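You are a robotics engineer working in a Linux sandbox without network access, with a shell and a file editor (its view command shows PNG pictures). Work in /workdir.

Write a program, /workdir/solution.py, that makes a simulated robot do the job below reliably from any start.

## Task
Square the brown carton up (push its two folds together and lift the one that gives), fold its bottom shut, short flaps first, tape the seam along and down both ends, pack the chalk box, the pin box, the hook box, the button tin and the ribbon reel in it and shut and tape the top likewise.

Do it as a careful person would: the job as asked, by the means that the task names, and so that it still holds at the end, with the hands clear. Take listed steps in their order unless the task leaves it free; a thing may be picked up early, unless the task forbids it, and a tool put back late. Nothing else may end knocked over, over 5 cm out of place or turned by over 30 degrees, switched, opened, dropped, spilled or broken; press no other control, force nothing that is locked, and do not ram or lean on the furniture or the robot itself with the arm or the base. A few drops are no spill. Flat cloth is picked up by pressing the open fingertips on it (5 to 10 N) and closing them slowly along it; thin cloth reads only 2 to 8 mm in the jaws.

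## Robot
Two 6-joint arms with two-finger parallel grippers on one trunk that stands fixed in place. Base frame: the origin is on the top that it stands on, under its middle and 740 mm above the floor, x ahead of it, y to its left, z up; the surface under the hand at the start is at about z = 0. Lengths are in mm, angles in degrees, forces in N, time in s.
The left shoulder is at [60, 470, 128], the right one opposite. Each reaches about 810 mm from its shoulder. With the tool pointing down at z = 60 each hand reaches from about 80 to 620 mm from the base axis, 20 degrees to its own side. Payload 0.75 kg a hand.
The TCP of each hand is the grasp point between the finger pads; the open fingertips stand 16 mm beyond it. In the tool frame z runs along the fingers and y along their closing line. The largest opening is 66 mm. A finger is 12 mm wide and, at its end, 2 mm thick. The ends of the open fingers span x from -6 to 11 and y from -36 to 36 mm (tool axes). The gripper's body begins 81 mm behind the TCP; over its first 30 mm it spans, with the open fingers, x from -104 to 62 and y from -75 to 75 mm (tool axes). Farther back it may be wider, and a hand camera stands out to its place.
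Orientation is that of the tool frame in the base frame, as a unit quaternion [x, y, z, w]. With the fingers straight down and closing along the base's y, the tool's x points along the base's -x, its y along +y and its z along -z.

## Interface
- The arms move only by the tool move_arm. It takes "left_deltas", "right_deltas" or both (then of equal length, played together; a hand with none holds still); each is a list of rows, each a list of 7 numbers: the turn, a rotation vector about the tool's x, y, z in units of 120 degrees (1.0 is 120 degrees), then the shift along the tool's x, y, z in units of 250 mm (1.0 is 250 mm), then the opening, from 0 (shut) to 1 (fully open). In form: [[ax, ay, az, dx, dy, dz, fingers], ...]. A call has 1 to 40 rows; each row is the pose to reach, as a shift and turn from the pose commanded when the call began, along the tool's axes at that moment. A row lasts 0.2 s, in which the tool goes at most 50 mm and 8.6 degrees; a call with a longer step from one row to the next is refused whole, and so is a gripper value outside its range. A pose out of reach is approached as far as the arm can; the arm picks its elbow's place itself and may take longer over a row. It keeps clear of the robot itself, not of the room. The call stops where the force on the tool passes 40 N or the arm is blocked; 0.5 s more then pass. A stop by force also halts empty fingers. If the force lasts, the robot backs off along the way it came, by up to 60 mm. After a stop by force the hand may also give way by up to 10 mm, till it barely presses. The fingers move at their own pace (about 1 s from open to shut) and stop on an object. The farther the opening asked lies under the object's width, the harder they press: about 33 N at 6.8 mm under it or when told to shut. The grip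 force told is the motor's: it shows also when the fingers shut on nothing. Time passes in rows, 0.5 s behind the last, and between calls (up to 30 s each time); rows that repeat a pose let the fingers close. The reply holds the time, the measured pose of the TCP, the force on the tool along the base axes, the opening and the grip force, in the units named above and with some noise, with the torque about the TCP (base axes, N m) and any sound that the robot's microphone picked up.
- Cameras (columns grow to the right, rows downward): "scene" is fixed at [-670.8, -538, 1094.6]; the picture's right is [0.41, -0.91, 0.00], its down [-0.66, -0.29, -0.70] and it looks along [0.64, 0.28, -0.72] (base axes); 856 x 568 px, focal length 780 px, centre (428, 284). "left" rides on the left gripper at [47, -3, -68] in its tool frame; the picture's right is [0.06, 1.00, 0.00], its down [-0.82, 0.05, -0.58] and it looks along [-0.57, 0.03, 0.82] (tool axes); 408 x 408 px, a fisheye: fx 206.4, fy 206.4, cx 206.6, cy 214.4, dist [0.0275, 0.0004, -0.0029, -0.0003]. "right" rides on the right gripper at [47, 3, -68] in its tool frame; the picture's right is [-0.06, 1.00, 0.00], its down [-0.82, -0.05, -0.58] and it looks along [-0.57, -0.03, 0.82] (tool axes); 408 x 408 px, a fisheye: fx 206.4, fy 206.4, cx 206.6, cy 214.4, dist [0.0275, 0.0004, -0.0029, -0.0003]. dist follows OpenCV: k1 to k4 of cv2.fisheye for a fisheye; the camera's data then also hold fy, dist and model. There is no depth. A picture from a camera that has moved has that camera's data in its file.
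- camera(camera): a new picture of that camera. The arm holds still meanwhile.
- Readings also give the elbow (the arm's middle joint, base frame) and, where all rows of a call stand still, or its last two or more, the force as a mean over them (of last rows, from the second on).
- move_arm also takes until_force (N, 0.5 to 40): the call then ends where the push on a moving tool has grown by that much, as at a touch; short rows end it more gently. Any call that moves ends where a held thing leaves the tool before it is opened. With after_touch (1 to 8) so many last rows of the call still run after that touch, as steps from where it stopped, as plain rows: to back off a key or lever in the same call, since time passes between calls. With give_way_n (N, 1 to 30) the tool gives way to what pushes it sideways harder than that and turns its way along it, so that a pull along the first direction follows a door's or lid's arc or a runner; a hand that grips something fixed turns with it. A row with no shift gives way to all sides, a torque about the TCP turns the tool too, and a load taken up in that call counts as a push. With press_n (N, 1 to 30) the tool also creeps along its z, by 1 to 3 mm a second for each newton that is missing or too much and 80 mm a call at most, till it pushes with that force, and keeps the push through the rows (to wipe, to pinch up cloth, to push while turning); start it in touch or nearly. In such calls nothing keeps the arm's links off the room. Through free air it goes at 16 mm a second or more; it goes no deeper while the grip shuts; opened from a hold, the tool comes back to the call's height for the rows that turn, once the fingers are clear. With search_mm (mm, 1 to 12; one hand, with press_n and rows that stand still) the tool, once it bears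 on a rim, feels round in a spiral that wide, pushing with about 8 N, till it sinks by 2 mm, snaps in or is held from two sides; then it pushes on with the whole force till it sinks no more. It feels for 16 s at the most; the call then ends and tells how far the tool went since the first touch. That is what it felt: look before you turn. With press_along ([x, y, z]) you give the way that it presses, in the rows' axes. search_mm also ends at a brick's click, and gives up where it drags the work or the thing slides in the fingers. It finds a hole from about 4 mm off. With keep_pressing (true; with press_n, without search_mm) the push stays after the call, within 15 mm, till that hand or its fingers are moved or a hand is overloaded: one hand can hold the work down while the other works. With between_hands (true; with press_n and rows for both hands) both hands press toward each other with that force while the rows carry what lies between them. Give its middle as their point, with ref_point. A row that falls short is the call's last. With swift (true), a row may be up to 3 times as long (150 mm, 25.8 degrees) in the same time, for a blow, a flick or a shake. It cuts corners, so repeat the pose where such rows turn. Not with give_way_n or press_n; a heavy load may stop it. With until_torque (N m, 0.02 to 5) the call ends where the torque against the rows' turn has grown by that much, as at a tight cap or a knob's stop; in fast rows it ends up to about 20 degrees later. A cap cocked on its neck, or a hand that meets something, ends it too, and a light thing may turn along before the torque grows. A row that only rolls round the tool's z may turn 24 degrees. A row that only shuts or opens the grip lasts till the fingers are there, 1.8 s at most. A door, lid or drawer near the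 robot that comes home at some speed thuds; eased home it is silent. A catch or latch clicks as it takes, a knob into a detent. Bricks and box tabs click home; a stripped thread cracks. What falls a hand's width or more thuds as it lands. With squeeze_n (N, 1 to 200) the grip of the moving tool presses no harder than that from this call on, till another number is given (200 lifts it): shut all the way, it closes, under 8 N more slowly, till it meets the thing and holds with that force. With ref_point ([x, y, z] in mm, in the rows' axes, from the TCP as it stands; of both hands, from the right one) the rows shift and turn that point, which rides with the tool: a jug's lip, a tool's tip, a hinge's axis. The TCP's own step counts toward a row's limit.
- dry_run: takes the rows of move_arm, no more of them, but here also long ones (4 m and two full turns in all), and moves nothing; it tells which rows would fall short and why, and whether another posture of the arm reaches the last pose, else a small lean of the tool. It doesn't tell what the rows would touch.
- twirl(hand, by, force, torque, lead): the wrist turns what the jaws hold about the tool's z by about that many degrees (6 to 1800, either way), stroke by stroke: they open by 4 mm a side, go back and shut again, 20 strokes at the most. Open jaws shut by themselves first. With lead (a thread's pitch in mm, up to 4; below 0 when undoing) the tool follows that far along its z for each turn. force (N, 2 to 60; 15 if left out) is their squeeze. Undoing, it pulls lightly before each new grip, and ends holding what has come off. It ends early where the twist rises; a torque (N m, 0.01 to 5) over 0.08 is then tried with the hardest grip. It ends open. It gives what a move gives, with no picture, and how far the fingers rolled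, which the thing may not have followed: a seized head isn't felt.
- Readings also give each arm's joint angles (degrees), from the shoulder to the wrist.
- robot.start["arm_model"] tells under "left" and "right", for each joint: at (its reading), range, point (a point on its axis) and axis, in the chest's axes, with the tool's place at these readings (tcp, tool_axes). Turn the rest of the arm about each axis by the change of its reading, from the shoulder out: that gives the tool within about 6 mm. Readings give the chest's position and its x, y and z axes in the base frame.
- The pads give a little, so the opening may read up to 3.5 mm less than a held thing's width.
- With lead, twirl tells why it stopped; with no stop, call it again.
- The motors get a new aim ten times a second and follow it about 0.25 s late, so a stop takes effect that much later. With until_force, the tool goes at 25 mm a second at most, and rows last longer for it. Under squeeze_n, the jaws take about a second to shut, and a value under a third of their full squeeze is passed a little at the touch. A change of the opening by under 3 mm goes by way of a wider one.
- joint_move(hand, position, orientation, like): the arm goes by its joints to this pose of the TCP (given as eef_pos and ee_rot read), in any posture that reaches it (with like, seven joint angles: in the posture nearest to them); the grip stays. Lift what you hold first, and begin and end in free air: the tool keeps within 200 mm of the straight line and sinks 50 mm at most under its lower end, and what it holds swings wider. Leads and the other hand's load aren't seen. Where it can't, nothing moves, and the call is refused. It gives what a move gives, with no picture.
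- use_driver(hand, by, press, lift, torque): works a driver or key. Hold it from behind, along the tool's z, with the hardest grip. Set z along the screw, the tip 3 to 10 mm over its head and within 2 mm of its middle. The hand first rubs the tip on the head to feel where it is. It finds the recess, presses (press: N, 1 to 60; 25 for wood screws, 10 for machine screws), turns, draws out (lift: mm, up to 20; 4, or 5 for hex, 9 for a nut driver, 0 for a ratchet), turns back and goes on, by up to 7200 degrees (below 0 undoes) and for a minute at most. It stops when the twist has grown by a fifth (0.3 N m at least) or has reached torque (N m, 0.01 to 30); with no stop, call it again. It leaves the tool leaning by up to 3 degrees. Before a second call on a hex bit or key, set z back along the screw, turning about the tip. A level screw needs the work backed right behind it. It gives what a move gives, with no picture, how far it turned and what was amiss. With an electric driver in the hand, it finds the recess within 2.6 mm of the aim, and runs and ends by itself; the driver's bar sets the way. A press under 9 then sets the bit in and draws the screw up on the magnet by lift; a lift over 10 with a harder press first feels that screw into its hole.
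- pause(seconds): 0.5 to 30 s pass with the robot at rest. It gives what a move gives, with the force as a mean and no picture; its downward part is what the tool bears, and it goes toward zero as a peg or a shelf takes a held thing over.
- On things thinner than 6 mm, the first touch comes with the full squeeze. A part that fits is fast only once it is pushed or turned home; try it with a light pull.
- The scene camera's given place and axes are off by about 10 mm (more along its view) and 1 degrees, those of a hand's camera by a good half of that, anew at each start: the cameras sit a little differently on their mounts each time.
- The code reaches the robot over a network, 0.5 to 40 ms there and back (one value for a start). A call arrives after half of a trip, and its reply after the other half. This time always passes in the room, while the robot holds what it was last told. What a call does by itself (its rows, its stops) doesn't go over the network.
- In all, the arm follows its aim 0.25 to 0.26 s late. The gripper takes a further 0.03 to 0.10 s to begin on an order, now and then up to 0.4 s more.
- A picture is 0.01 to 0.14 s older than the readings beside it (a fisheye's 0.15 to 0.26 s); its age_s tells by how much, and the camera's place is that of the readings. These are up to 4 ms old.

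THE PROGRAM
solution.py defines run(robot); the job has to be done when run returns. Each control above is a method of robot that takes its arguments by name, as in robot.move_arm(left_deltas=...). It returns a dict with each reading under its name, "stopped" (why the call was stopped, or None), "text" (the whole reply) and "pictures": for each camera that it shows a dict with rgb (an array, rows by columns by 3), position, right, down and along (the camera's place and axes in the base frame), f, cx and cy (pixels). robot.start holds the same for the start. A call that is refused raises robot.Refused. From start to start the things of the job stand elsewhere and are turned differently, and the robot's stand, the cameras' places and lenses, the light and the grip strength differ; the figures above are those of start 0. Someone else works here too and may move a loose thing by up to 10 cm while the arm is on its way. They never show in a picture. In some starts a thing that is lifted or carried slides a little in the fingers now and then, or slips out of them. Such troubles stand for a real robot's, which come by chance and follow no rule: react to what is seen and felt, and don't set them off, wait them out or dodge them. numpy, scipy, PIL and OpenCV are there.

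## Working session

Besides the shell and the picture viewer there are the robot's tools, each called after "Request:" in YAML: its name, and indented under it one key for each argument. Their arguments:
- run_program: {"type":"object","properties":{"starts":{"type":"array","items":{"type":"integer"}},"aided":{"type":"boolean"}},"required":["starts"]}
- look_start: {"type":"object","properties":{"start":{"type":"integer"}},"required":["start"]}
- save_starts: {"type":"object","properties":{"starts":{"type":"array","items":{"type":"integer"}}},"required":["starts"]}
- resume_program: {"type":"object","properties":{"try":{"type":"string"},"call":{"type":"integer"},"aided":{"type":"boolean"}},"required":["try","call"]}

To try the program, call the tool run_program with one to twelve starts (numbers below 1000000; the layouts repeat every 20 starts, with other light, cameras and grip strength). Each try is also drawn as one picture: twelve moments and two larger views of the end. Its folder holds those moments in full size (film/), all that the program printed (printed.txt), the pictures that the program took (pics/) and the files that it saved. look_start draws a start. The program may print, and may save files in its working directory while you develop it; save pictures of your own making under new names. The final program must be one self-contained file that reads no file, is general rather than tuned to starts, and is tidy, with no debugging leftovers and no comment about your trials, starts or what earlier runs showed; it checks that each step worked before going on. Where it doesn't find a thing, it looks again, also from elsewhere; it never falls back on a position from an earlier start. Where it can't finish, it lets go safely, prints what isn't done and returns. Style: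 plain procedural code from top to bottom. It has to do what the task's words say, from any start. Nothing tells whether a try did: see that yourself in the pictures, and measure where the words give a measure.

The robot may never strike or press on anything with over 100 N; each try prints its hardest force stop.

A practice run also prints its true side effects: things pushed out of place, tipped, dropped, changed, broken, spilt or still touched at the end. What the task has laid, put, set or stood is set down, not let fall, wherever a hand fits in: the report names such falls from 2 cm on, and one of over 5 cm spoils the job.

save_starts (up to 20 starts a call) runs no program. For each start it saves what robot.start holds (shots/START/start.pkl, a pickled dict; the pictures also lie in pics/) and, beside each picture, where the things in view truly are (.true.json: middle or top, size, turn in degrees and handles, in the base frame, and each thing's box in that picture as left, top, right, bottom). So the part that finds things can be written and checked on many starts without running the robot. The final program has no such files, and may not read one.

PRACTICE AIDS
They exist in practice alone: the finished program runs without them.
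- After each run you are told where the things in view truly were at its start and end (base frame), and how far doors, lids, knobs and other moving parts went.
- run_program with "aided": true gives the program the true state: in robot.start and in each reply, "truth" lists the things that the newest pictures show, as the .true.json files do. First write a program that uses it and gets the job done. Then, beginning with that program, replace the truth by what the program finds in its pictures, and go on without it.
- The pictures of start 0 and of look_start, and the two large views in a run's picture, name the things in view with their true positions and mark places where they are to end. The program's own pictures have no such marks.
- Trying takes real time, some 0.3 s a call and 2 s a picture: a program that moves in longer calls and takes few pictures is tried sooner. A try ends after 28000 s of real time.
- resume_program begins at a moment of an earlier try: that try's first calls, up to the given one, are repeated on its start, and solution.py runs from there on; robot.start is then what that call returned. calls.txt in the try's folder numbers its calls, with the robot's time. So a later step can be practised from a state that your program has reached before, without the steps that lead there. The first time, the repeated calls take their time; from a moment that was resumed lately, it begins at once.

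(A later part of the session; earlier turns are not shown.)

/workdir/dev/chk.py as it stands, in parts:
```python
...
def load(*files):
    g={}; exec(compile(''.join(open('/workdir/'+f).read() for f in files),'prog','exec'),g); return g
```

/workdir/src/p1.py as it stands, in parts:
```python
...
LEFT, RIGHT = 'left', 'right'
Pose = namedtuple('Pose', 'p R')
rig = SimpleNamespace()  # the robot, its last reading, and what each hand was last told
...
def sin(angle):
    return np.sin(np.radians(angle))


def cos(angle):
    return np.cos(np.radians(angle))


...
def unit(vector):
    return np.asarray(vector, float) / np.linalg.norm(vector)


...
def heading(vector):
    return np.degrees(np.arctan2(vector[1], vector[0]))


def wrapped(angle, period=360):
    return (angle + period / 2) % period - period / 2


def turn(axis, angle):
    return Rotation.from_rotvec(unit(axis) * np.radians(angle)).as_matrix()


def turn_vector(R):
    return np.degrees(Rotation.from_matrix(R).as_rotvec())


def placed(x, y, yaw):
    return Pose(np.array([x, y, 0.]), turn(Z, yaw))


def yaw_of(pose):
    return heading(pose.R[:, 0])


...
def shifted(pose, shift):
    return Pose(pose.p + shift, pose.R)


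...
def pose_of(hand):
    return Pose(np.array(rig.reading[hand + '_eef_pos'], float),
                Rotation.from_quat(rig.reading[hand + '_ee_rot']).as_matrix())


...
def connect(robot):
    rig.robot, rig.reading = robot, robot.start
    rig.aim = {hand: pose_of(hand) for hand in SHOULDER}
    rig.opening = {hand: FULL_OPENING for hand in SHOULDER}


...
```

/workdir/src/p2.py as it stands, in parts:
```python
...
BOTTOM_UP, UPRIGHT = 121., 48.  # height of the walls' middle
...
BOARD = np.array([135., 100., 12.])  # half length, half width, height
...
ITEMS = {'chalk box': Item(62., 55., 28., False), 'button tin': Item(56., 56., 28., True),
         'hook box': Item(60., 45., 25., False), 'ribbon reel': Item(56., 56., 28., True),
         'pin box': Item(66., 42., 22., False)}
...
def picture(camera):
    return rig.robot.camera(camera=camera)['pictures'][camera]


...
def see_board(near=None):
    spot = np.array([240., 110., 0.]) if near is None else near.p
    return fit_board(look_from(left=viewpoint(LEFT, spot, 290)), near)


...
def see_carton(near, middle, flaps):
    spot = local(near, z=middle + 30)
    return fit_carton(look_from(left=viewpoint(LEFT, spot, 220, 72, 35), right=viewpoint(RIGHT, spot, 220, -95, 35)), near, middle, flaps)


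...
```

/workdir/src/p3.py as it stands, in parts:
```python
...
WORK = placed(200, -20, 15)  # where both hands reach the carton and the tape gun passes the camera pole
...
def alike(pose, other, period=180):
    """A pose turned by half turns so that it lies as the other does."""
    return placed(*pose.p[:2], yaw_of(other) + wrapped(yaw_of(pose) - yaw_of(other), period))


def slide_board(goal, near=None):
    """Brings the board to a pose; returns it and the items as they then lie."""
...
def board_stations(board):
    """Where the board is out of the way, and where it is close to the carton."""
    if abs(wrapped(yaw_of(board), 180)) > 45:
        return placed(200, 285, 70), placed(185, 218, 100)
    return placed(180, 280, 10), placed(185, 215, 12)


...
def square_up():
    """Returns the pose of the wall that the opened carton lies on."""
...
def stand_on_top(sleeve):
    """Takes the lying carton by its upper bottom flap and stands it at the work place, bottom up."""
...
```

```bash
cd /workdir; cat dev/lay.py dev/cam.py dev/sheet.py; python3 -c "
import json;d=json.load(open('shots/11/pics/000_scene.true.json'));print(json.dumps(d)[:5000])"; cat dev/e24.py dev/f4.py
```

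```text
import json,pickle,os,numpy as np,cv2
def truth(s):
    T={}
    for c in ['scene','right','left']:
        for t in json.load(open(f'/workdir/shots/{s}/pics/000_{c}.true.json'))['things']: T[t['name']]=t
    f=f'/workdir/runs/005_start{s}/log.pkl'
    if os.path.exists(f):
        for e in pickle.load(open(f,'rb')):
            for t in e['truth']: T[t['name']]=t
    return T
def R2(d): a=np.radians(d); return np.array([[np.cos(a),-np.sin(a)],[np.sin(a),np.cos(a)]])
def rect(c,sz,yaw): return np.array(c[:2])+(np.array([[1,1],[1,-1],[-1,-1],[-1,1]])*np.array(sz[:2])/2)@R2(yaw).T
if __name__=='__main__':
    W=np.full((4*330,5*400,3),255,np.uint8)
    for s in range(20):
        T=truth(s); ox,oy=(s%5)*400,(s//5)*330
        P=lambda p:(np.atleast_2d(p)[:,::-1]*-0.33+[ox+150,oy+260]).astype(np.int32)
        poly=lambda p,c:cv2.polylines(W,[P(p)],True,c,1,cv2.LINE_AA)
        for g in range(-700,400,100): poly(np.array([[-100,g],[600,g]]),(225,225,225))
        for g in range(-100,700,100): poly(np.array([[g,-700],[g,300]]),(225,225,225))
        for n,t in T.items():
            if 'size' in t and 'centre' in t and n!='brown carton': poly(rect(t['centre'],t['size'],t['yaw']),(0,0,200) if 'gun' in n else (0,0,0))
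        if 'trimmings board' not in T:
            b=T['button tin']; c=np.array(b['centre'][:2])+R2(b['yaw'])@[-92,-48]; poly(rect(c,[300,200],b['yaw']),(0,0,0))
        t=T['brown carton inside']; c=np.array(t['top'][:2])+R2(t['yaw'])@[75,40]
        poly(rect(c,[370,240],t['yaw']),(0,100,200))
        poly(rect([207,-28],[228,158],-20),(0,200,0))
        for p,r in (([0,0],48),([60,-470],100),([60,470],100)): cv2.circle(W,tuple(P(np.array(p))[0]),int(r*.33),(200,0,0))
        cv2.putText(W,str(s),(ox+10,oy+30),0,0.8,(0,0,0))
    cv2.imwrite('dev/a.png',W)
    T=truth(4); print(T['trimmings board'],T['brown carton'],T['red tape gun'])
    for n,t in truth(1).items():
        if 'brown' in n: print({k:v for k,v in t.items() if k not in('moves','shut_open','box')})
import numpy as np, cv2
def axes(p): return np.array([p['right'],p['down'],p['along']],float)
def project(p,P):
    q=(np.asarray(P,float)-p['position'])@axes(p).T
    if 'dist' not in p or p.get('dist') is None:
        return np.stack([p['cx']+p['f']*q[...,0]/q[...,2],p['cy']+p['f']*q[...,1]/q[...,2]],-1)
    r=np.hypot(q[...,0],q[...,1])+1e-9; t=np.arctan2(r,q[...,2]); k=p['dist']
    d=t*(1+k[0]*t**2+k[1]*t**4+k[2]*t**6+k[3]*t**8)
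    return np.stack([p['cx']+p['f']*d*q[...,0]/r,p['cy']+p['fy']*d*q[...,1]/r],-1)
def topview(p,z,o,X,Y,xr,yr,s=2):
    a=np.arange(xr[0],xr[1],1/s); b=np.arange(yr[1],yr[0],-1/s)
    P=np.array([o[0],o[1],z])+a[None,:,None]*X+b[:,None,None]*Y
    uv=project(p,P).astype(np.float32)
    return cv2.remap(p['rgb'][:,:,::-1].copy(),uv[...,0],uv[...,1],cv2.INTER_CUBIC)
import sys,glob
from PIL import Image, ImageDraw
# usage: sheet.py out cols scale files...
out,cols,sc=sys.argv[1],int(sys.argv[2]),float(sys.argv[3]); fs=sys.argv[4:]
ims=[Image.open(f).convert('RGB') for f in fs]
ims=[i.resize((int(i.width*sc),int(i.height*sc)),Image.LANCZOS) for i in ims]
w=max(i.width for i in ims);h=max(i.height for i in ims)
W=Image.new('RGB',(w*cols,h*((len(ims)+cols-1)//cols)))
for k,(i,f) in enumerate(zip(ims,fs)):
    ImageDraw.Draw(i).text((3,3),f.split('/')[-1],fill=(255,255,0)); W.paste(i,((k%cols)*w,(k//cols)*h))
W.save(out)
{"time_s": 0.0, "things": [{"name": "brown carton", "centre": [138.0, -253.0, 2.0], "size": [220.0, 91.0, 4.0], "yaw": -92.0, "tilt": 0, "foot_top_z": [0.0, 4.0], "box": [479, 286, 582, 346]}, {"name": "chalk box", "centre": [188.0, 60.0, 26.0], "size": [62.0, 55.0, 28.0], "yaw": 87.0, "tilt": 0, "foot_top_z": [12.0, 40.0], "box": [365, 364, 423, 423]}, {"name": "brown carton inside", "top": [99.0, -251.0, 79.0], "size": [208.0, 138.0], "yaw": -92.0}, {"name": "pin box", "centre": [282.0, 242.0, 23.0], "size": [66.0, 42.0, 22.0], "yaw": 95.0, "tilt": 0, "foot_top_z": [12.0, 34.0], "box": [233, 425, 283, 475]}, {"name": "hook box", "centre": [284.0, 142.0, 25.0], "size": [60.0, 45.0, 25.0], "yaw": 91.0, "tilt": 0, "foot_top_z": [12.0, 37.0], "box": [282, 367, 333, 421]}, {"name": "button tin", "centre": [184.0, 246.0, 26.0], "size": [56.0, 56.0, 28.0], "yaw":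 91.0, "tilt": 0, "foot_top_z": [12.0, 40.0], "box": [278, 468, 323, 517]}, {"name": "ribbon reel", "centre": [184.0, 154.0, 26.0], "size": [56.0, 56.0, 28.0], "yaw": 81.0, "tilt": 0, "foot_top_z": [12.0, 40.0], "box": [329, 418, 372, 465]}, {"name": "carton leaflet", "centre": [470.0, -345.0, 133.0], "size": [420.0, 193.0, 265.0], "yaw": -90.0, "tilt": 0, "foot_top_z": [0.0, 265.0], "box": [307, 2, 529, 260]}, {"name": "trimmings board", "centre": [234.0, 153.0, 6.0], "size": [270.0, 200.0, 12.0], "yaw": 91.0, "tilt": 0, "foot_top_z": [0.0, 12.0], "box": [233, 326, 441, 549]}, {"name": "brown carton front top flap", "centre": [222.0, -256.0, 2.0], "handles": [[252.0, -257.0, 2.0]], "moves": "turns", "axis": [-0.04, -1.0, 0.0], "pivot": [184.0, -254.0, 2.0], "now": 0.0, "shut_open": [90.0, 0.0], "box": [445, 236, 536, 312]}, {"name": "brown carton left top flap", "centre": [220.0, -221.0, 8.0], "handles": [[249.0, -222.0, 8.0]], "moves": "turns", "axis": [0.04, 1.0, -0.03], "pivot": [182.0, -219.0, 8.0], "now": 0.0, "shut_open": [90.0, 0.0], "box": [447, 237, 536, 312]}, {"name": "brown carton back top flap", "centre": [216.0, -406.0, 11.0], "handles": [[246.0, -407.0, 11.0]], "moves": "turns", "axis": [0.04, 1.0, 0.0], "pivot": [178.0, -404.0, 11.0], "now": 0.0, "shut_open": [90.0, 0.0], "box": [502, 173, 605, 256]}, {"name": "brown carton left wall", "centre": [140.0, -217.0, 8.0], "moves": "turns", "axis": [-1.0, 0.04, 0.0], "pivot": [137.0, -292.0, 9.0], "now": 2.0, "shut_open": [90.0, 0.0], "box": [481, 258, 578, 344]}, {"name": "brown carton back wall", "centre": [132.0, -402.0, 11.0], "moves": "turns", "axis": [-1.0, 0.04, 0.0], "pivot": [127.0, -512.0, 9.0], "now": 178.0, "shut_open": [90.0, 0.0], "box": [535, 191, 622, 287]}, {"name": "green t-shirt", "centre":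 [633.0, 4.0, 29.0], "corners": [[535.0, 11.0, 36.0], [638.0, -94.0, 6.0], [739.0, -23.0, 2.0], [668.0, 100.0, 2.0]], "top_z": 91.0, "box": [172, 181, 251, 281]}, {"name": "purple shorts", "centre": [465.0, 284.0, 22.0], "corners": [[373.0, 216.0, 12.0], [572.0, 217.0, 3.0], [519.0, 377.0, 7.0], [413.0, 388.0, 5.0]], "top_z": 69.0, "box": [73, 325, 205, 470]}]}
def run(robot):
    init(robot); takegun(); c,a,b=sframe(); h=170
    G,mv,off=tape(h,c,a,b)
    def rd():
        p,R=meas('right'); P=p+R@S.prel+R@S.Rrel@[236,-34,0]-c; return np.array([P@a,P@b,P[2]])
    def m(x,z,l):
        go('right',*G(x,h+z,l),mm=8,deg=2.5,hold=1); print((x,z,l),rd().round(),roller(c,a,b).round(),np.round(S.last['right_contact_force']),np.round(sframe()[0][:2]),ang('right bottom flap')); return 'snap' in S.last['text']
    go('right',S.cmd['right'][0]+Z*120)
    p,R=G(100,150,10); p=p+[-30,-230,0]
    jgo('right',p,R); go('right',*G(160,h+25,10)); go('right',*G(155,h-50,5),hold=1); settle('right'); look()
    regun(c,a,b)
    for x,z,l in ((140,-50,5),(100,-50,5),(85,-50,5),(88,-25,5),(90,0,5),(90,14,5),(75,14,8),(60,0,10),(40,-12,10),(0,-12,10)): m(x,z,l)
    R=tilted(-b,48,b); q=tipat(c+a*-10+b*54+Z*(h+3),R); S.grip['left']=1
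    p0,R0=S.cmd['left']
    play({'left':way('left',[(p0+Z*50,R0),(p0+Z*50+b*90,R0),up(q,40),up(q,15)])}); settle('left'); go('left',*up(q,-22),mm=8,hold=1)
    save('scene','s0',1)
    off-=b*6
    for x,z,l in ((-40,-15,20),(-80,-15,36),(-100,-10,50),(-108,-2,55),(-114,0,55),(-120,0,55),(-124,-2,55),(-122,-10,55),(-112,-18,55)): m(x,z,l)
    save('scene','s1',1)
    for x,z,l in ((-100,-26,55),(-92,-36,55),(-90,-50,55)): m(x,z,l)
    save('scene','s2',1)
    for l in (50,46,42,38,34,30):
        if m(-90,-50,l): break
    else:
        for z in (-58,-66,-74,-82):
            if m(-95,z,l): break
    save('scene','s3',1)
    go('right',S.cmd['right'][0]-a*55,mm=10); save('scene','s4',1)
    go('right',S.cmd['right'][0]+Z*90-b*50,mm=15); save('scene','s5',1)
    done()
WC=np.array([200,-15,0.]); WYAW=20
def putgun(p,R):
    jgo('right',[200,-400,330],R); jgo('right',p+Z*170,R); go('right',p+Z*70,hold=1); settle('right')
    go('right',p,mm=8,hold=2); print(fr('right'),gunpose()); settle('right'); print(fr('right'),gunpose())
    go('right',p,g=0.8,hold=4); go('right',p+Z*120); print(gunpose())
def flip(c1,yaw1):
    c,a,b=sframe(); yaw0=np.degrees(np.arctan2(a[1],a[0])); S.grip['left']=0; S.grip['right']=1
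    def poses(th,z,k,gap):
        F=rot(Z,yaw0+(yaw1-yaw0)*k); a,b=F[:,0],F[:,1]; m=c+(c1-c)*k+Z*z+a*12*sin(th)
        RL=frame(-(b+Z*np.tan(rad(35))+a*np.tan(rad(25))),-Z)@rot(Z,240)
        n=rot(b,-th)@(Z*cos(15)-a*sin(15)); pitch=32*cos(th)
        RR=frame(b*cos(pitch)-n*sin(pitch),n)
        return tipat(m+b*(82+gap),RL),tipat(m-b*(82+gap),RR)
    l,r=poses(0,115,0,45); jboth(up(l,90),up(r,90)); both(l,r); both(*poses(0,115,0,15)); settle('left','right'); cs('pre')
    for g in (0,-5,-10):
        both(*poses(0,115,0,g),mm=6,hold=1); print(fr('left'),fr('right'))
    for th,z,k in ((0,150,0),(15,180,0.2),(45,190,0.4),(90,190,0.6),(135,190,0.8),(165,120,1),(180,80,1),(180,62,1),(180,50,1)):
        both(*poses(th,z,k,-10),mm=15,deg=6); print(fr('left'),fr('right'),end=''); cs(str(th))
    both(*poses(180,55,1,30),mm=10); l,r=poses(180,55,1,50); both(up(l,150),up(r,150)); look(); cs('flipped')
def spread(hs):
    c,a,b=sframe(); S.grip['left']=S.grip['right']=1
    def Q(s,th,r=52):
        o=b*s
        return tipat(c+o*75+Z*(hs+4)+r*(Z*cos(th)+o*sin(th))+5*(Z*sin(th)-o*cos(th)),tilted(-o,30,o))
    jboth(up(Q(1,-8),60),up(Q(-1,-8),60)); both(Q(1,-8),Q(-1,-8)); settle('left','right')
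    for th in (20,45,70,90,110,125):
        L=np.linspace(th-12,th,2)
        ways([Q(1,t) for t in L],[Q(-1,t) for t in L],mm=8,hold=1); print(fr('left'),fr('right'),end=''); cs(str(th))
    S.last=S.robot.pause(seconds=2)
    ways([Q(1,t) for t in(90,60)]+[up(Q(1,40),70)],[Q(-1,t) for t in(90,60)]+[up(Q(-1,40),70)],mm=15); look(); cs('rel')
```

```bash
cd /workdir; cat dev/lib1.py dev/f3.py; grep -n "def regun" -A14 dev/*.py | head -40; python3 - <<'E'
import pickle
M=pickle.load(open('runs/041_start11/ml.pkl','rb'))
r=M[-5]['read']
print([k for k in r])
for t in r['truth']:
    if 'gun' in t['name'] or t['name'] in('brown carton','brown carton inside','brown carton right bottom flap','brown carton left wall','brown carton back wall','brown carton right wall') or 'tape' in t['name']: print(t)
print([t['name'] for t in r['truth']])
E
```

```text
def settle(*hands,n=1,tol=1.5):
    for k in range(n):
        tg={h:S.cmd[h] for h in hands}
        if all(np.linalg.norm(meas(h)[0]-tg[h][0])<tol for h in hands): return
        for h in hands: S.cmd[h]=meas(h)
        play({h:interp(S.cmd[h],tg[h],steps(S.cmd[h],tg[h])+1) for h in hands})
def way(h,pts,mm=30,deg=7):
    out=[]; a=S.cmd[h]
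    for b in pts:
        seg=interp(a,b,steps(a,b,mm,deg)); out+=[s+tuple(b[2:]) for s in seg]; a=b
    return out
def ways(L,R,mm=30,deg=7,hold=0,**kw):
    oa=[];ob=[]; a=S.cmd['left']; b=S.cmd['right']
    for p,q in zip(L,R):
        n=max(steps(a,p,mm,deg),steps(b,q,mm,deg))
        oa+=[s+tuple(p[2:]) for s in interp(a,p,n)]; ob+=[s+tuple(q[2:]) for s in interp(b,q,n)]; a=p;b=q
    return play({'left':oa+oa[-1:]*hold,'right':ob+ob[-1:]*hold},**kw)
def look():
    snap('scene'); S.last=S.robot.pause(seconds=0.5)
def sframe():
    c,C=cpose(); a=unit(C[:,0]*[1,1,0]); a=a*np.sign(a[0]); return c*[1,1,0],a,np.cross(Z,a)
def rad(d): return np.radians(d)
def sin(d): return np.sin(np.radians(d))
def cos(d): return np.cos(np.radians(d))
def tipat(p,R): return np.array(p,float)-R[:,2]*16,R
ITEMS=['chalk box','pin box','hook box','button tin','ribbon reel']
def tapeinfo():
    return [ {k:v for k,v in t.items() if k!='box'} for n,t in tr().items() if 'tape' in n and 'gun' not in n]
def gunrel():
    t=tr()['red tape gun']; Rg=rot(Z,t['yaw'])@rot(Y,t['tilt']); p,R=meas('right')
    S.Rrel=R.T@Rg; S.prel=R.T@(np.array(t['handles'][0])-p)
def roller(c,a,b):
    t=tr().get('red tape gun')
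    if not t: return None
    H=np.array(t['handles'][0]); d=np.array(t['centre'])-H
    e=unit(d); y=unit(np.cross(-b,e)); k=np.arctan2(17,94); Xg=e*np.cos(k)-y*np.sin(k); Yg=e*np.sin(k)+y*np.cos(k)
    P=H+236*Xg-34*Yg-c
    return np.array([P@a,P@b,P[2],np.degrees(np.arcsin(Xg@a)),np.degrees(np.arcsin(Xg@b))])
def tape(h,c,a,b):
    off=np.zeros(3)
    def G(x,z,lam):
        Rg=rot(b,-lam)@np.column_stack([-Z,a,-b]); R=Rg@S.Rrel.T
        return c+a*x+Z*z+off-Rg@[236,-34,0]-R@S.prel,R
    def mv(x,z,lam,mm=10):
        go('right',*G(x,z,lam),mm=mm,deg=3,hold=1); print((x,z-h,lam),'F',np.round(S.last['right_contact_force']),roller(c,a,b),end=' '); cs()
    return G,mv,off
def takegun():
    S.grip['right']=0.85
    jgo('right',[250,-450,330],DOWN); jgo('right',[230,-660,200],DOWN,hold=1); snap('right')
    t=S.truth.get('red tape gun',dict(handles=[[60,-690,29]],yaw=0)); H=np.array(t['handles'][0]); Xg=rot(Z,t['yaw'])[:,0]
    R=tilted(Xg,39,Xg); p=H+Xg*46; S.gunhome=(p,R)
    jgo('right',p+Z*120,R); go('right',p+Z*40); settle('right'); go('right',p,hold=1); settle('right')
    go('right',p,g=0,hold=8)
    go('right',p+Z*150,mm=15,hold=2); look(); gunrel(); print(gunpose(),S.prel)
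def regun(c,a,b,dl=0):
    p,R=meas('right'); r=roller(c,a,b)
    Rg=rot(b,-r[3]+dl)@np.column_stack([-Z,a,-b]); S.Rrel=R.T@Rg; S.prel=R.T@(c+a*r[0]+b*r[1]+Z*r[2]-Rg@[236,-34,0]-p)
dev/f3.py:29:def regun(c,a,b,dl=0):
dev/f3.py-30-    p,R=meas('right'); r=roller(c,a,b)
dev/f3.py-31-    Rg=rot(b,-r[3]+dl)@np.column_stack([-Z,a,-b]); S.Rrel=R.T@Rg; S.prel=R.T@(c+a*r[0]+b*r[1]+Z*r[2]-Rg@[236,-34,0]-p)
['stopped', 'time_s', 'left_eef_pos', 'left_ee_rot', 'left_contact_force', 'left_ft_torque', 'left_width', 'left_grip_force', 'left_joint angles', 'left_elbow', 'right_eef_pos', 'right_ee_rot', 'right_contact_force', 'right_ft_torque', 'right_width', 'right_grip_force', 'right_joint angles', 'right_elbow', "right joints allow a turn about the tool's z of", 'chest position', 'chest axes', 'stops so far', 'truth']
{'name': 'brown carton', 'centre': [201.0, 34.0, 121.0], 'size': [220.0, 91.0, 4.0], 'yaw': -175.0, 'tilt': 90, 'foot_top_z': [76.0, 167.0]}
{'name': 'brown carton inside', 'top': [208.0, -42.0, 161.0], 'size': [208.0, 138.0], 'yaw': -175.0}
{'name': 'brown carton right bottom flap', 'centre': [136.0, -48.0, 163.0], 'handles': [[163.0, -21.0, 162.0]], 'moves': 'turns', 'axis': [-0.1, 0.99, 0.0], 'pivot': [98.0, -52.0, 163.0], 'now': 90.7, 'shut_open': [90.0, 0.0]}
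{'name': 'red tape gun', 'centre': [10.0, -69.0, 236.0], 'size': [307.0, 125.0, 58.0], 'yaw': 9.0, 'tilt': 92, 'foot_top_z': [89.0, 384.0], 'handles': [[-72.0, -81.0, 283.0]]}
{'name': 'brown carton right wall', 'centre': [98.0, -52.0, 121.0], 'moves': 'turns', 'axis': [0.0, 0.0, 1.0], 'pivot': [92.0, 23.0, 121.0], 'now': 91.0, 'shut_open': [90.0, 0.0]}
{'name': 'brown carton left wall', 'centre': [321.0, -33.0, 121.0], 'moves': 'turns', 'axis': [0.0, 0.0, 1.0], 'pivot': [327.0, -107.0, 121.0], 'now': 91.0, 'shut_open': [90.0, 0.0]}
{'name': 'brown carton back wall', 'centre': [218.0, -119.0, 121.0], 'moves': 'turns', 'axis': [0.0, 0.0, 1.0], 'pivot': [108.0, -126.0, 122.0], 'now': 89.0, 'shut_open': [90.0, 0.0]}
['brown carton', 'chalk box', 'brown carton inside', 'pin box', 'hook box', 'button tin', 'ribbon reel', 'brown carton front bottom flap', 'brown carton right bottom flap', 'red tape gun', 'brown carton back bottom flap', 'brown carton left bottom flap', 'brown carton right wall', 'brown carton left wall', 'brown carton back wall', 'brown carton front top flap']
```

```bash
cd /workdir; cat > dev/w.py <<'E'

# ================================================================ DEV WRAPPER
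import pickle, traceback
DEV = SimpleNamespace(label=[], calls=[], pics=[], truth={}, seen={}, n=0, log=open('log.txt', 'w'), scene=0)
_STD=('time_s','left_eef','left_ee_','left_con','left_ft','left_wid','left_grip','left_joint','left_elb','right_eef','right_ee_','right_con','right_ft','right_wid','right_grip','right_joint','right_elb','chest','left_mean','right_mean','stops so far','stopped in','left joints','right joints')
MP={'brown carton':('centre',(0,0,-77)),'brown carton back wall':('centre',(0,0,77)),'brown carton left wall':('centre',(-112,0,0)),'brown carton right wall':('centre',(112,0,0))}
for _e,_s in (('top',1),('bottom',-1)):
    for _n,_p in (('front',(0,45.5,-77)),('back',(0,45.5,77)),('left',(-112,41.5,0)),('right',(112,41.5,0))): MP[f'brown carton {_n} {_e} flap']=('pivot',(_p[0],_p[1]*_s,_p[2]))
def _I(v): return ','.join(str(int(round(x))) for x in v)
def cpose(T):
    A=[];B=[]
    for n,(k,p) in MP.items():
        if n in T and k in T[n]: A.append(p); B.append(T[n][k])
    A=np.array(A,float);B=np.array(B,float); R=Rotation.align_vectors(B-B.mean(0),A-A.mean(0))[0].as_matrix()
    return B.mean(0)-R@A.mean(0),R
def cstate(T):
    s=' '.join(f"{n[13]}{n.split()[-2][0].upper() if 'flap' in n else 'W'}={t['now']:.0f}" for n,t in sorted(T.items()) if 'now' in t and n[13:] not in('back wall','right wall') and abs(t['now'])>3 or n=='brown carton left wall')
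    w=T.get('brown carton left wall',{}).get('now',0)
    try:
        if abs(w-90)<12:
            c,R=cpose(T); s=f"c {_I(c)} yaw {wrapped(heading(R[:,0]),180):.0f} v {_I(R[:,1]*100)} "+s
        elif 'brown carton inside' in T:
            t=T['brown carton inside']; s=f"in {_I(t['top'])} yaw {t['yaw']} "+s
    except Exception: pass
    return s
def say(*a):
    s=' '.join(str(x) for x in a); print(s); DEV.log.write('>> '+s+'\n')
class Spy:
    def __init__(s, robot): s.r=robot; s.start=robot.start; s.Refused=robot.Refused
    def __getattr__(s, name):
        fn=getattr(s.r,name)
        def w(**k):
            r=fn(**k); DEV.n+=1; T={t['name']:t for t in r.get('truth',[])}; lab='/'.join(DEV.label)
            if name=='dry_run': DEV.log.write(f"{DEV.n} {lab} dry {r['text'][:200]}\n"); return r
            DEV.truth=T
            if name=='camera':
                DEV.seen.update(T); DEV.pics.append(dict(n=DEV.n,label=lab,cam=k['camera'],pic=r['pictures'][k['camera']],truth=T,read={a:b for a,b in rig.reading.items() if a not in('pictures','truth','text')}))
                DEV.log.write(f"{DEV.n} {lab} cam {k['camera']} {cstate(T)}\n")
                return r
            e=' // '.join(l for l in r['text'].split('\n') if not l.startswith(_STD))
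            hs=''
            for h in (LEFT,RIGHT):
                if h+'_deltas' in k or name=='pause':
                    p=np.array(r[h+'_eef_pos']); hs+=f" {h[0]} {_I(p)} e {_I(p-rig.aim[h].p)} F {_I(r[h+'_contact_force'])} w{r[h+'_width']:.0f} |"
            DEV.log.write(f"{DEV.n} {DEV.label[-1] if DEV.label else ''} t{r['time_s']:.0f}{hs} {cstate(T)} {'STOP '+r['stopped'][:60] if r['stopped'] else ''} {e[:160]}\n"); DEV.log.flush()
            if (r['stopped'] and 'until_force' not in k) or 'reach' in e or 'leant' in e or 'thud' in e: print(f'  !{DEV.n}',lab,r['stopped'],e[:150])
            DEV.calls.append(dict(n=DEV.n,label=lab,aim={h:tuple(v) for h,v in rig.aim.items()},read={a:b for a,b in r.items() if a!='pictures'}))
            return r
        return w
def scene(tag=''):
    """a scene picture, which also makes the truth list full"""
    if DEV.scene: DEV.label.append('scene'+tag); picture('scene'); DEV.label.pop()
def seen_now(pics):
    T={}
    for e in DEV.pics[-len(pics):]: T.update(e['truth'])
    return T
def true_board(pics,near,*a):
    T=seen_now(pics); b=T['trimmings board']; board=placed(*b['centre'][:2],b['yaw'])
    items={n:shifted(placed(*T[n]['centre'][:2],T[n]['yaw']),Z*12) for n in ITEMS if n in T and 10<T[n]['foot_top_z'][0]<16 and (np.abs(board.R.T@(T[n]['centre']-board.p))[:2]<BOARD[:2]).all()}
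    return (board if near is None else alike(board,near)),items
def true_item(pics,name,near):
    t=seen_now(pics)[name]; return shifted(placed(*t['centre'][:2],t['yaw']),Z*12)
def true_sleeve(pics,near,angle):
    T=seen_now(pics); t=T['brown carton inside']; P=placed(*t['top'][:2],t['yaw'])
    w=T['brown carton left wall']['now'] if 'brown carton left wall' in T else 180-T['brown carton back wall']['now'] if 'brown carton back wall' in T else T['brown carton right wall']['now']
    return shifted(P,P.R[:,1]*40),w
def true_carton(pics,near,middle,flaps):
    c,R=cpose(seen_now(pics)); return alike(placed(c[0],c[1],heading(R[:,0])),near)
def true_gun(pics,near):
    t=seen_now(pics)['red tape gun']; return placed(*t['handles'][0][:2],t['yaw'])
def gun_now(T,b):
    t=T['red tape gun']; H=np.array(t['handles'][0]); e=unit(np.array(t['centre'])-H); y=unit(np.cross(-b,e)); k=np.arctan2(17,94)
    Xg=e*np.cos(k)-y*np.sin(k); Yg=e*np.sin(k)+y*np.cos(k); return H+236*Xg-34*Yg,Xg
def true_grip(pics,box,middle,grip):
    a,b=box.R[:,0],box.R[:,1]; P,Xg=gun_now(seen_now(pics),b); p,R=pose_of(RIGHT)
    Rg=turn(b,-np.degrees(np.arcsin(Xg@a)))@np.column_stack([-Z,a,-b]); g=Pose(R.T@(P-p),R.T@Rg)
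    say('  grip',_I(g.p),_I(turn_vector(grip.R.T@g.R))); return g
for _n in 'board item sleeve carton gun grip'.split():
    if 'fit_'+_n not in globals(): globals()['fit_'+_n]=globals()['true_'+_n]
def _wrap(name,loud):
    fn=globals()[name]
    def w(*a,**k):
        DEV.label.append(name+(':'+a[0].split()[0] if a and isinstance(a[0],str) and a[0] in ITEMS else '')); n0=DEV.n
        try: r=fn(*a,**k)
        finally: lab=DEV.label.pop()
        if loud>1: scene(lab)
        if loud: say(f"{n0+1}-{DEV.n} {lab} t{rig.reading['time_s']:.0f}",cstate(DEV.truth))
        return r
    globals()[name]=w
for _n in 'drag see_board see_sleeve see_carton see_gun see_grip see_item squeeze_folds bring_sleeve slide_board take_gun put_gun pick'.split():
    if _n in globals(): _wrap(_n,0)
for _n in 'open_sleeve overbend stand_on_top fold_short_flaps spread_long_flaps fold_long_flaps hold_long_flaps tape_seam turn_over clear_carton place'.split():
    if _n in globals(): _wrap(_n,2)
_run=run
def run(robot):
    try:
        if 'trial' in globals(): connect(Spy(robot)); trial()
        else: _run(Spy(robot))
    except BaseException: say(traceback.format_exc()[-900:])
    finally:
        pickle.dump(DEV.pics,open('pics.pkl','wb')); pickle.dump(DEV.calls,open('calls.pkl','wb')); DEV.log.close()
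E
cat > dev/mk.sh <<'E'
#!/bin/bash
# usage: dev/mk.sh [trial file]
cd /workdir; cat src/p1.py src/p2.py src/p3.py dev/w.py $1 > solution.py; python3 -m py_compile solution.py && echo built
E
chmod +x dev/mk.sh
cat > dev/t.py <<'E'
DEV.scene=1
def trial():
    home, _ = see_board()
    board, _ = slide_board(board_stations(home)[0], home); say('board',_I(board.p),round(yaw_of(board)),DEV.n)
    stand_on_top(square_up())
    box = see_carton(WORK, BOTTOM_UP, dict(long=0,short=0)); say(cstate(DEV.seen))
E
dev/mk.sh dev/t.py
```

```text
built
```

Request:
run_program:
  starts: [11,7,0]
  aided: true

```text
start 11: the program ran to its end; ended at 53 s after 36 calls; force stops 0; side effects: pk goods was pushed out of place; picture: runs/045_start11/film.png
truly, at the start (base frame, mm): brown carton middle [138.0, -253.0, 2.0], turned -92.0 degrees; chalk box middle [188.0, 60.0, 26.0], turned 87.0 degrees; brown carton inside top [99.0, -251.0, 79.0], turned -92.0 degrees; pin box middle [282.0, 242.0, 23.0], turned 95.0 degrees; hook box middle [284.0, 142.0, 25.0], turned 91.0 degrees; button tin middle [184.0, 246.0, 26.0], turned 91.0 degrees; ribbon reel middle [184.0, 154.0, 26.0], turned 81.0 degrees; carton leaflet middle [470.0, -345.0, 133.0], turned -90.0 degrees; trimmings board middle [234.0, 153.0, 6.0], turned 91.0 degrees; brown carton front top flap middle [222.0, -256.0, 2.0], turned to 0.0 degrees (shut 90.0, open 0.0); brown carton left top flap middle [220.0, -221.0, 8.0], turned to 0.0 degrees (shut 90.0, open 0.0); brown carton back top flap middle [216.0, -406.0, 11.0], turned to 0.0 degrees (shut 90.0, open 0.0); brown carton left wall middle [140.0, -217.0, 8.0], turned to 2.0 degrees (shut 90.0, open 0.0); brown carton back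 wall middle [132.0, -402.0, 11.0], turned to 178.0 degrees (shut 90.0, open 0.0); green t-shirt middle [633.0, 4.0, 29.0]; purple shorts middle [465.0, 284.0, 22.0]
truly, at the end (base frame, mm): brown carton middle [138.0, -253.0, 2.0], turned -92.0 degrees; chalk box middle [124.0, 189.0, 26.0], turned 79.0 degrees; brown carton inside top [99.0, -251.0, 79.0], turned -92.0 degrees; pin box middle [245.0, 354.0, 23.0], turned 86.0 degrees; hook box middle [232.0, 255.0, 25.0], turned 82.0 degrees; button tin middle [151.0, 365.0, 26.0], turned 86.0 degrees; ribbon reel middle [134.0, 282.0, 26.0], turned 73.0 degrees; carton leaflet middle [470.0, -345.0, 133.0], turned -90.0 degrees; brown carton front top flap middle [222.0, -256.0, 2.0], turned to 0.0 degrees (shut 90.0, open 0.0); brown carton left top flap middle [220.0, -221.0, 8.0], turned to 0.0 degrees (shut 90.0, open 0.0); trimmings board middle [184.0, 274.0, 6.0], turned 83.0 degrees; brown carton back top flap middle [216.0, -406.0, 11.0], turned to 0.0 degrees (shut 90.0, open 0.0); brown carton left wall middle [140.0, -217.0, 8.0], turned to 2.0 degrees (shut 90.0, open 0.0); brown carton back wall middle [132.0, -402.0, 11.0], turned to 178.0 degrees (shut 90.0, open 0.0); purple shorts middle [465.0, 284.0, 22.0]; brown carton left bottom flap middle [60.0, -214.0, 8.0], turned to 0.0 degrees (shut 90.0, open 0.0)
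truly, parts that move: brown carton front top flap turns from 90 (shut) to 0 (open) degrees: 0 at the start, 0 to 0 on the way, 0 at the end; brown carton left top flap turns from 90 (shut) to 0 (open) degrees: 0 at the start, 0 to 0 on the way, 0 at the end; brown carton back top flap turns from 90 (shut) to 0 (open) degrees: 0 at the start, 0 to 0 on the way, 0 at the end; brown carton left wall turns from 90 (shut) to 0 (open) degrees: 2 at the start, 2 to 2 on the way, 2 at the end; brown carton back wall turns from 90 (shut) to 0 (open) degrees: 178 at the start, 178 to 178 on the way, 178 at the end; brown carton left bottom flap turns from 90 (shut) to 0 (open) degrees: 0 at the start, 0 to 0 on the way, 0 at the end; brown carton front bottom flap turns from 90 (shut) to 0 (open) degrees: 0 at the start, 0 to 0 on the way, 0 at the end
Traceback (most recent call last):
  File "solution.py", line 974, in run
    if 'trial' in globals(): connect(Spy(robot)); trial()
                                                  ~~~~~^^
  File "solution.py", line 982, in trial
    board, _ = slide_board(board_stations(home)[0], home); say('board',_I(board.p),round(yaw_of(board)),DEV.n)
               ~~~~~~~~~~~^^^^^^^^^^^^^^^^^^^^^^^^^^^^^^^
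  File "solution.py", line 961, in w
    try: r=fn(*a,**k)
           ~~^^^^^^^^
  File "solution.py", line 392, in slide_board
    raise Trouble('the board does not slide to its place')
<run_path>.Trouble: the board does not slide to its place

start 7: the program ran to its end; ended at 86 s after 54 calls; force stops 0; side effects: pk goods was pushed out of place; picture: runs/045_start7/film.png
truly, at the start (base frame, mm): brown carton middle [68.0, -226.0, 2.0], turned -111.0 degrees; chalk box middle [256.0, 164.0, 26.0], turned -105.0 degrees; brown carton inside top [31.0, -212.0, 79.0], turned -111.0 degrees; pin box middle [125.0, 6.0, 23.0], turned -98.0 degrees; hook box middle [144.0, 104.0, 25.0], turned -102.0 degrees; button tin middle [220.0, -18.0, 26.0], turned -101.0 degrees; ribbon reel middle [240.0, 72.0, 26.0], turned -111.0 degrees; carton leaflet middle [402.0, -312.0, 133.0], turned -85.0 degrees; trimmings board middle [191.0, 83.0, 6.0], turned -101.0 degrees; brown carton left top flap middle [156.0, -221.0, 8.0], turned to 0.0 degrees (shut 90.0, open 0.0); brown carton left wall middle [81.0, -193.0, 8.0], turned to 2.0 degrees (shut 90.0, open 0.0); brown carton front top flap middle [147.0, -255.0, 2.0], turned to 0.0 degrees (shut 90.0, open 0.0); green t-shirt middle [583.0, 54.0, 29.0]; brown carton left bottom flap middle [6.0, -165.0, 8.0], turned to 0.0 degrees (shut 90.0, open 0.0); brown carton back top flap middle [94.0, -395.0, 11.0], turned to 0.0 degrees (shut 90.0, open 0.0); brown carton front bottom flap middle [-10.0, -196.0, 2.0], turned to 0.0 degrees (shut 90.0, open 0.0)
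truly, at the end (base frame, mm): brown carton middle [97.0, -182.0, 2.0], turned -115.0 degrees; chalk box middle [281.0, 354.0, 26.0], turned -108.0 degrees; brown carton inside top [61.0, -165.0, 79.0], turned -115.0 degrees; pin box middle [143.0, 203.0, 23.0], turned -101.0 degrees; hook box middle [167.0, 300.0, 25.0], turned -105.0 degrees; button tin middle [236.0, 173.0, 26.0], turned -104.0 degrees; ribbon reel middle [261.0, 262.0, 26.0], turned -114.0 degrees; trimmings board middle [213.0, 276.0, 6.0], turned -104.0 degrees; brown carton back wall middle [35.0, -318.0, 11.0], turned to 178.0 degrees (shut 90.0, open 0.0); brown carton left wall middle [112.0, -150.0, 8.0], turned to 2.0 degrees (shut 90.0, open 0.0); brown carton back top flap middle [111.0, -353.0, 11.0], turned to 0.0 degrees (shut 90.0, open 0.0); brown carton front top flap middle [173.0, -216.0, 2.0], turned to 0.0 degrees (shut 90.0, open 0.0); brown carton back bottom flap middle [-42.0, -283.0, 11.0], turned to 0.0 degrees (shut 90.0, open 0.0); brown carton left top flap middle [184.0, -183.0, 8.0], turned to 0.0 degrees (shut 90.0, open 0.0); brown carton front bottom flap middle [21.0, -147.0, 2.0], turned to 0.1 degrees (shut 90.0, open 0.0); brown carton left bottom flap middle [39.0, -116.0, 8.0], turned to 0.0 degrees (shut 90.0, open 0.0)
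truly, parts that move: brown carton left top flap turns from 90 (shut) to 0 (open) degrees: 0 at the start, 0 to 0 on the way, 0 at the end; brown carton left wall turns from 90 (shut) to 0 (open) degrees: 2 at the start, 2 to 2 on the way, 2 at the end; brown carton front top flap turns from 90 (shut) to 0 (open) degrees: 0 at the start, 0 to 0 on the way, 0 at the end; brown carton left bottom flap turns from 90 (shut) to 0 (open) degrees: 0 at the start, 0 to 0 on the way, 0 at the end; brown carton back top flap turns from 90 (shut) to 0 (open) degrees: 0 at the start, 0 to 0 on the way, 0 at the end; brown carton front bottom flap turns from 90 (shut) to 0 (open) degrees: 0 at the start, 0 to 0.1 on the way, 0.1 at the end; brown carton back wall turns from 90 (shut) to 0 (open) degrees: 178 at the start, 178 to 178 on the way, 178 at the end; brown carton back bottom flap turns from 90 (shut) to 0 (open) degrees: 0 at the start, 0 to 0 on the way, 0 at the end
board 213,276,0 -104 20
Traceback (most recent call last):
  File "solution.py", line 974, in run
    if 'trial' in globals(): connect(Spy(robot)); trial()
                                                  ~~~~~^^
  File "solution.py", line 983, in trial
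    stand_on_top(square_up())
                 ~~~~~~~~~^^
  File "solution.py", line 482, in square_up
    sleeve = bring_sleeve(sleeve, shifted(SQUARING, SQUARING.R[:, 0] * 150), 40)
  File "solution.py", line 961, in w
    try: r=fn(*a,**k)
           ~~^^^^^^^^
  File "solution.py", line 415, in bring_sleeve
    raise Trouble('the flat carton does not slide to its place')
<run_path>.Trouble: the flat carton does not slide to its place

start 0: the program ran to its end; ended at 59 s after 36 calls; force stops 0; side effects: pk goods was pushed out of place; picture: runs/045_start0/film.png
truly, at the start (base frame, mm): chalk box middle [176.0, -107.0, 26.0], turned 96.0 degrees; brown carton inside top [117.0, -301.0, 79.0], turned -89.0 degrees; pin box middle [241.0, 87.0, 23.0], turned 104.0 degrees; hook box middle [258.0, -11.0, 25.0], turned 100.0 degrees; button tin middle [143.0, 76.0, 26.0], turned 100.0 degrees; ribbon reel middle [157.0, -15.0, 26.0], turned 90.0 degrees; brown carton back top flap middle [244.0, -448.0, 11.0], turned to 0.0 degrees (shut 90.0, open 0.0); brown carton back wall middle [160.0, -450.0, 11.0], turned to 178.0 degrees (shut 90.0, open 0.0); carton leaflet middle [502.0, -362.0, 133.0], turned -103.0 degrees; purple shorts middle [465.0, 284.0, 22.0]; brown carton front top flap middle [240.0, -298.0, 2.0], turned to 0.0 degrees (shut 90.0, open 0.0); red tape gun middle [179.0, -627.0, 29.0], turned 2.0 degrees; brown carton left top flap middle [236.0, -263.0, 8.0], turned to 0.0 degrees (shut 90.0, open 0.0); brown carton back bottom flap middle [76.0, -452.0, 11.0], turned to 0.0 degrees (shut 90.0, open 0.0); brown carton left wall middle [156.0, -265.0, 8.0], turned to 2.0 degrees (shut 90.0, open 0.0); brown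 carton front bottom flap middle [73.0, -302.0, 2.0], turned to 0.0 degrees (shut 90.0, open 0.0)
truly, at the end (base frame, mm): chalk box middle [128.0, 131.0, 26.0], turned 115.0 degrees; brown carton inside top [117.0, -301.0, 79.0], turned -89.0 degrees; pin box middle [162.0, 334.0, 23.0], turned 117.0 degrees; hook box middle [200.0, 246.0, 25.0], turned 110.0 degrees; button tin middle [70.0, 301.0, 26.0], turned 113.0 degrees; ribbon reel middle [105.0, 215.0, 26.0], turned 103.0 degrees; brown carton back top flap middle [244.0, -448.0, 11.0], turned to 0.0 degrees (shut 90.0, open 0.0); brown carton back wall middle [160.0, -450.0, 11.0], turned to 178.0 degrees (shut 90.0, open 0.0); carton leaflet middle [502.0, -362.0, 133.0], turned -103.0 degrees; trimmings board middle [151.0, 234.0, 6.0], turned 113.0 degrees; brown carton front top flap middle [240.0, -298.0, 2.0], turned to 0.0 degrees (shut 90.0, open 0.0); red tape gun middle [179.0, -627.0, 29.0], turned 2.0 degrees; brown carton left top flap middle [236.0, -263.0, 8.0], turned to 0.0 degrees (shut 90.0, open 0.0); brown carton back bottom flap middle [76.0, -452.0, 11.0], turned to 0.0 degrees (shut 90.0, open 0.0); brown carton left wall middle [156.0, -265.0, 8.0], turned to 2.0 degrees (shut 90.0, open 0.0); purple shorts middle [465.0, 284.0, 22.0]
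truly, parts that move: brown carton back top flap turns from 90 (shut) to 0 (open) degrees: 0 at the start, 0 to 0 on the way, 0 at the end; brown carton back wall turns from 90 (shut) to 0 (open) degrees: 178 at the start, 178 to 178 on the way, 178 at the end; brown carton front top flap turns from 90 (shut) to 0 (open) degrees: 0 at the start, 0 to 0 on the way, 0 at the end; brown carton left top flap turns from 90 (shut) to 0 (open) degrees: 0 at the start, 0 to 0 on the way, 0 at the end; brown carton back bottom flap turns from 90 (shut) to 0 (open) degrees: 0 at the start, 0 to 0 on the way, 0 at the end; brown carton left wall turns from 90 (shut) to 0 (open) degrees: 2 at the start, 2 to 2 on the way, 2 at the end; brown carton front bottom flap turns from 90 (shut) to 0 (open) degrees: 0 at the start, 0 to 0 on the way, 0 at the end; brown carton left bottom flap turns from 90 (shut) to 0 (open) degrees: 0 at the start, 0 to 0 on the way, 0 at the end
Traceback (most recent call last):
  File "solution.py", line 974, in run
    if 'trial' in globals(): connect(Spy(robot)); trial()
                                                  ~~~~~^^
  File "solution.py", line 982, in trial
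    board, _ = slide_board(board_stations(home)[0], home); say('board',_I(board.p),round(yaw_of(board)),DEV.n)
               ~~~~~~~~~~~^^^^^^^^^^^^^^^^^^^^^^^^^^^^^^^
  File "solution.py", line 961, in w
    try: r=fn(*a,**k)
           ~~^^^^^^^^
  File "solution.py", line 392, in slide_board
    raise Trouble('the board does not slide to its place')
<run_path>.Trouble: the board does not slide to its place
```

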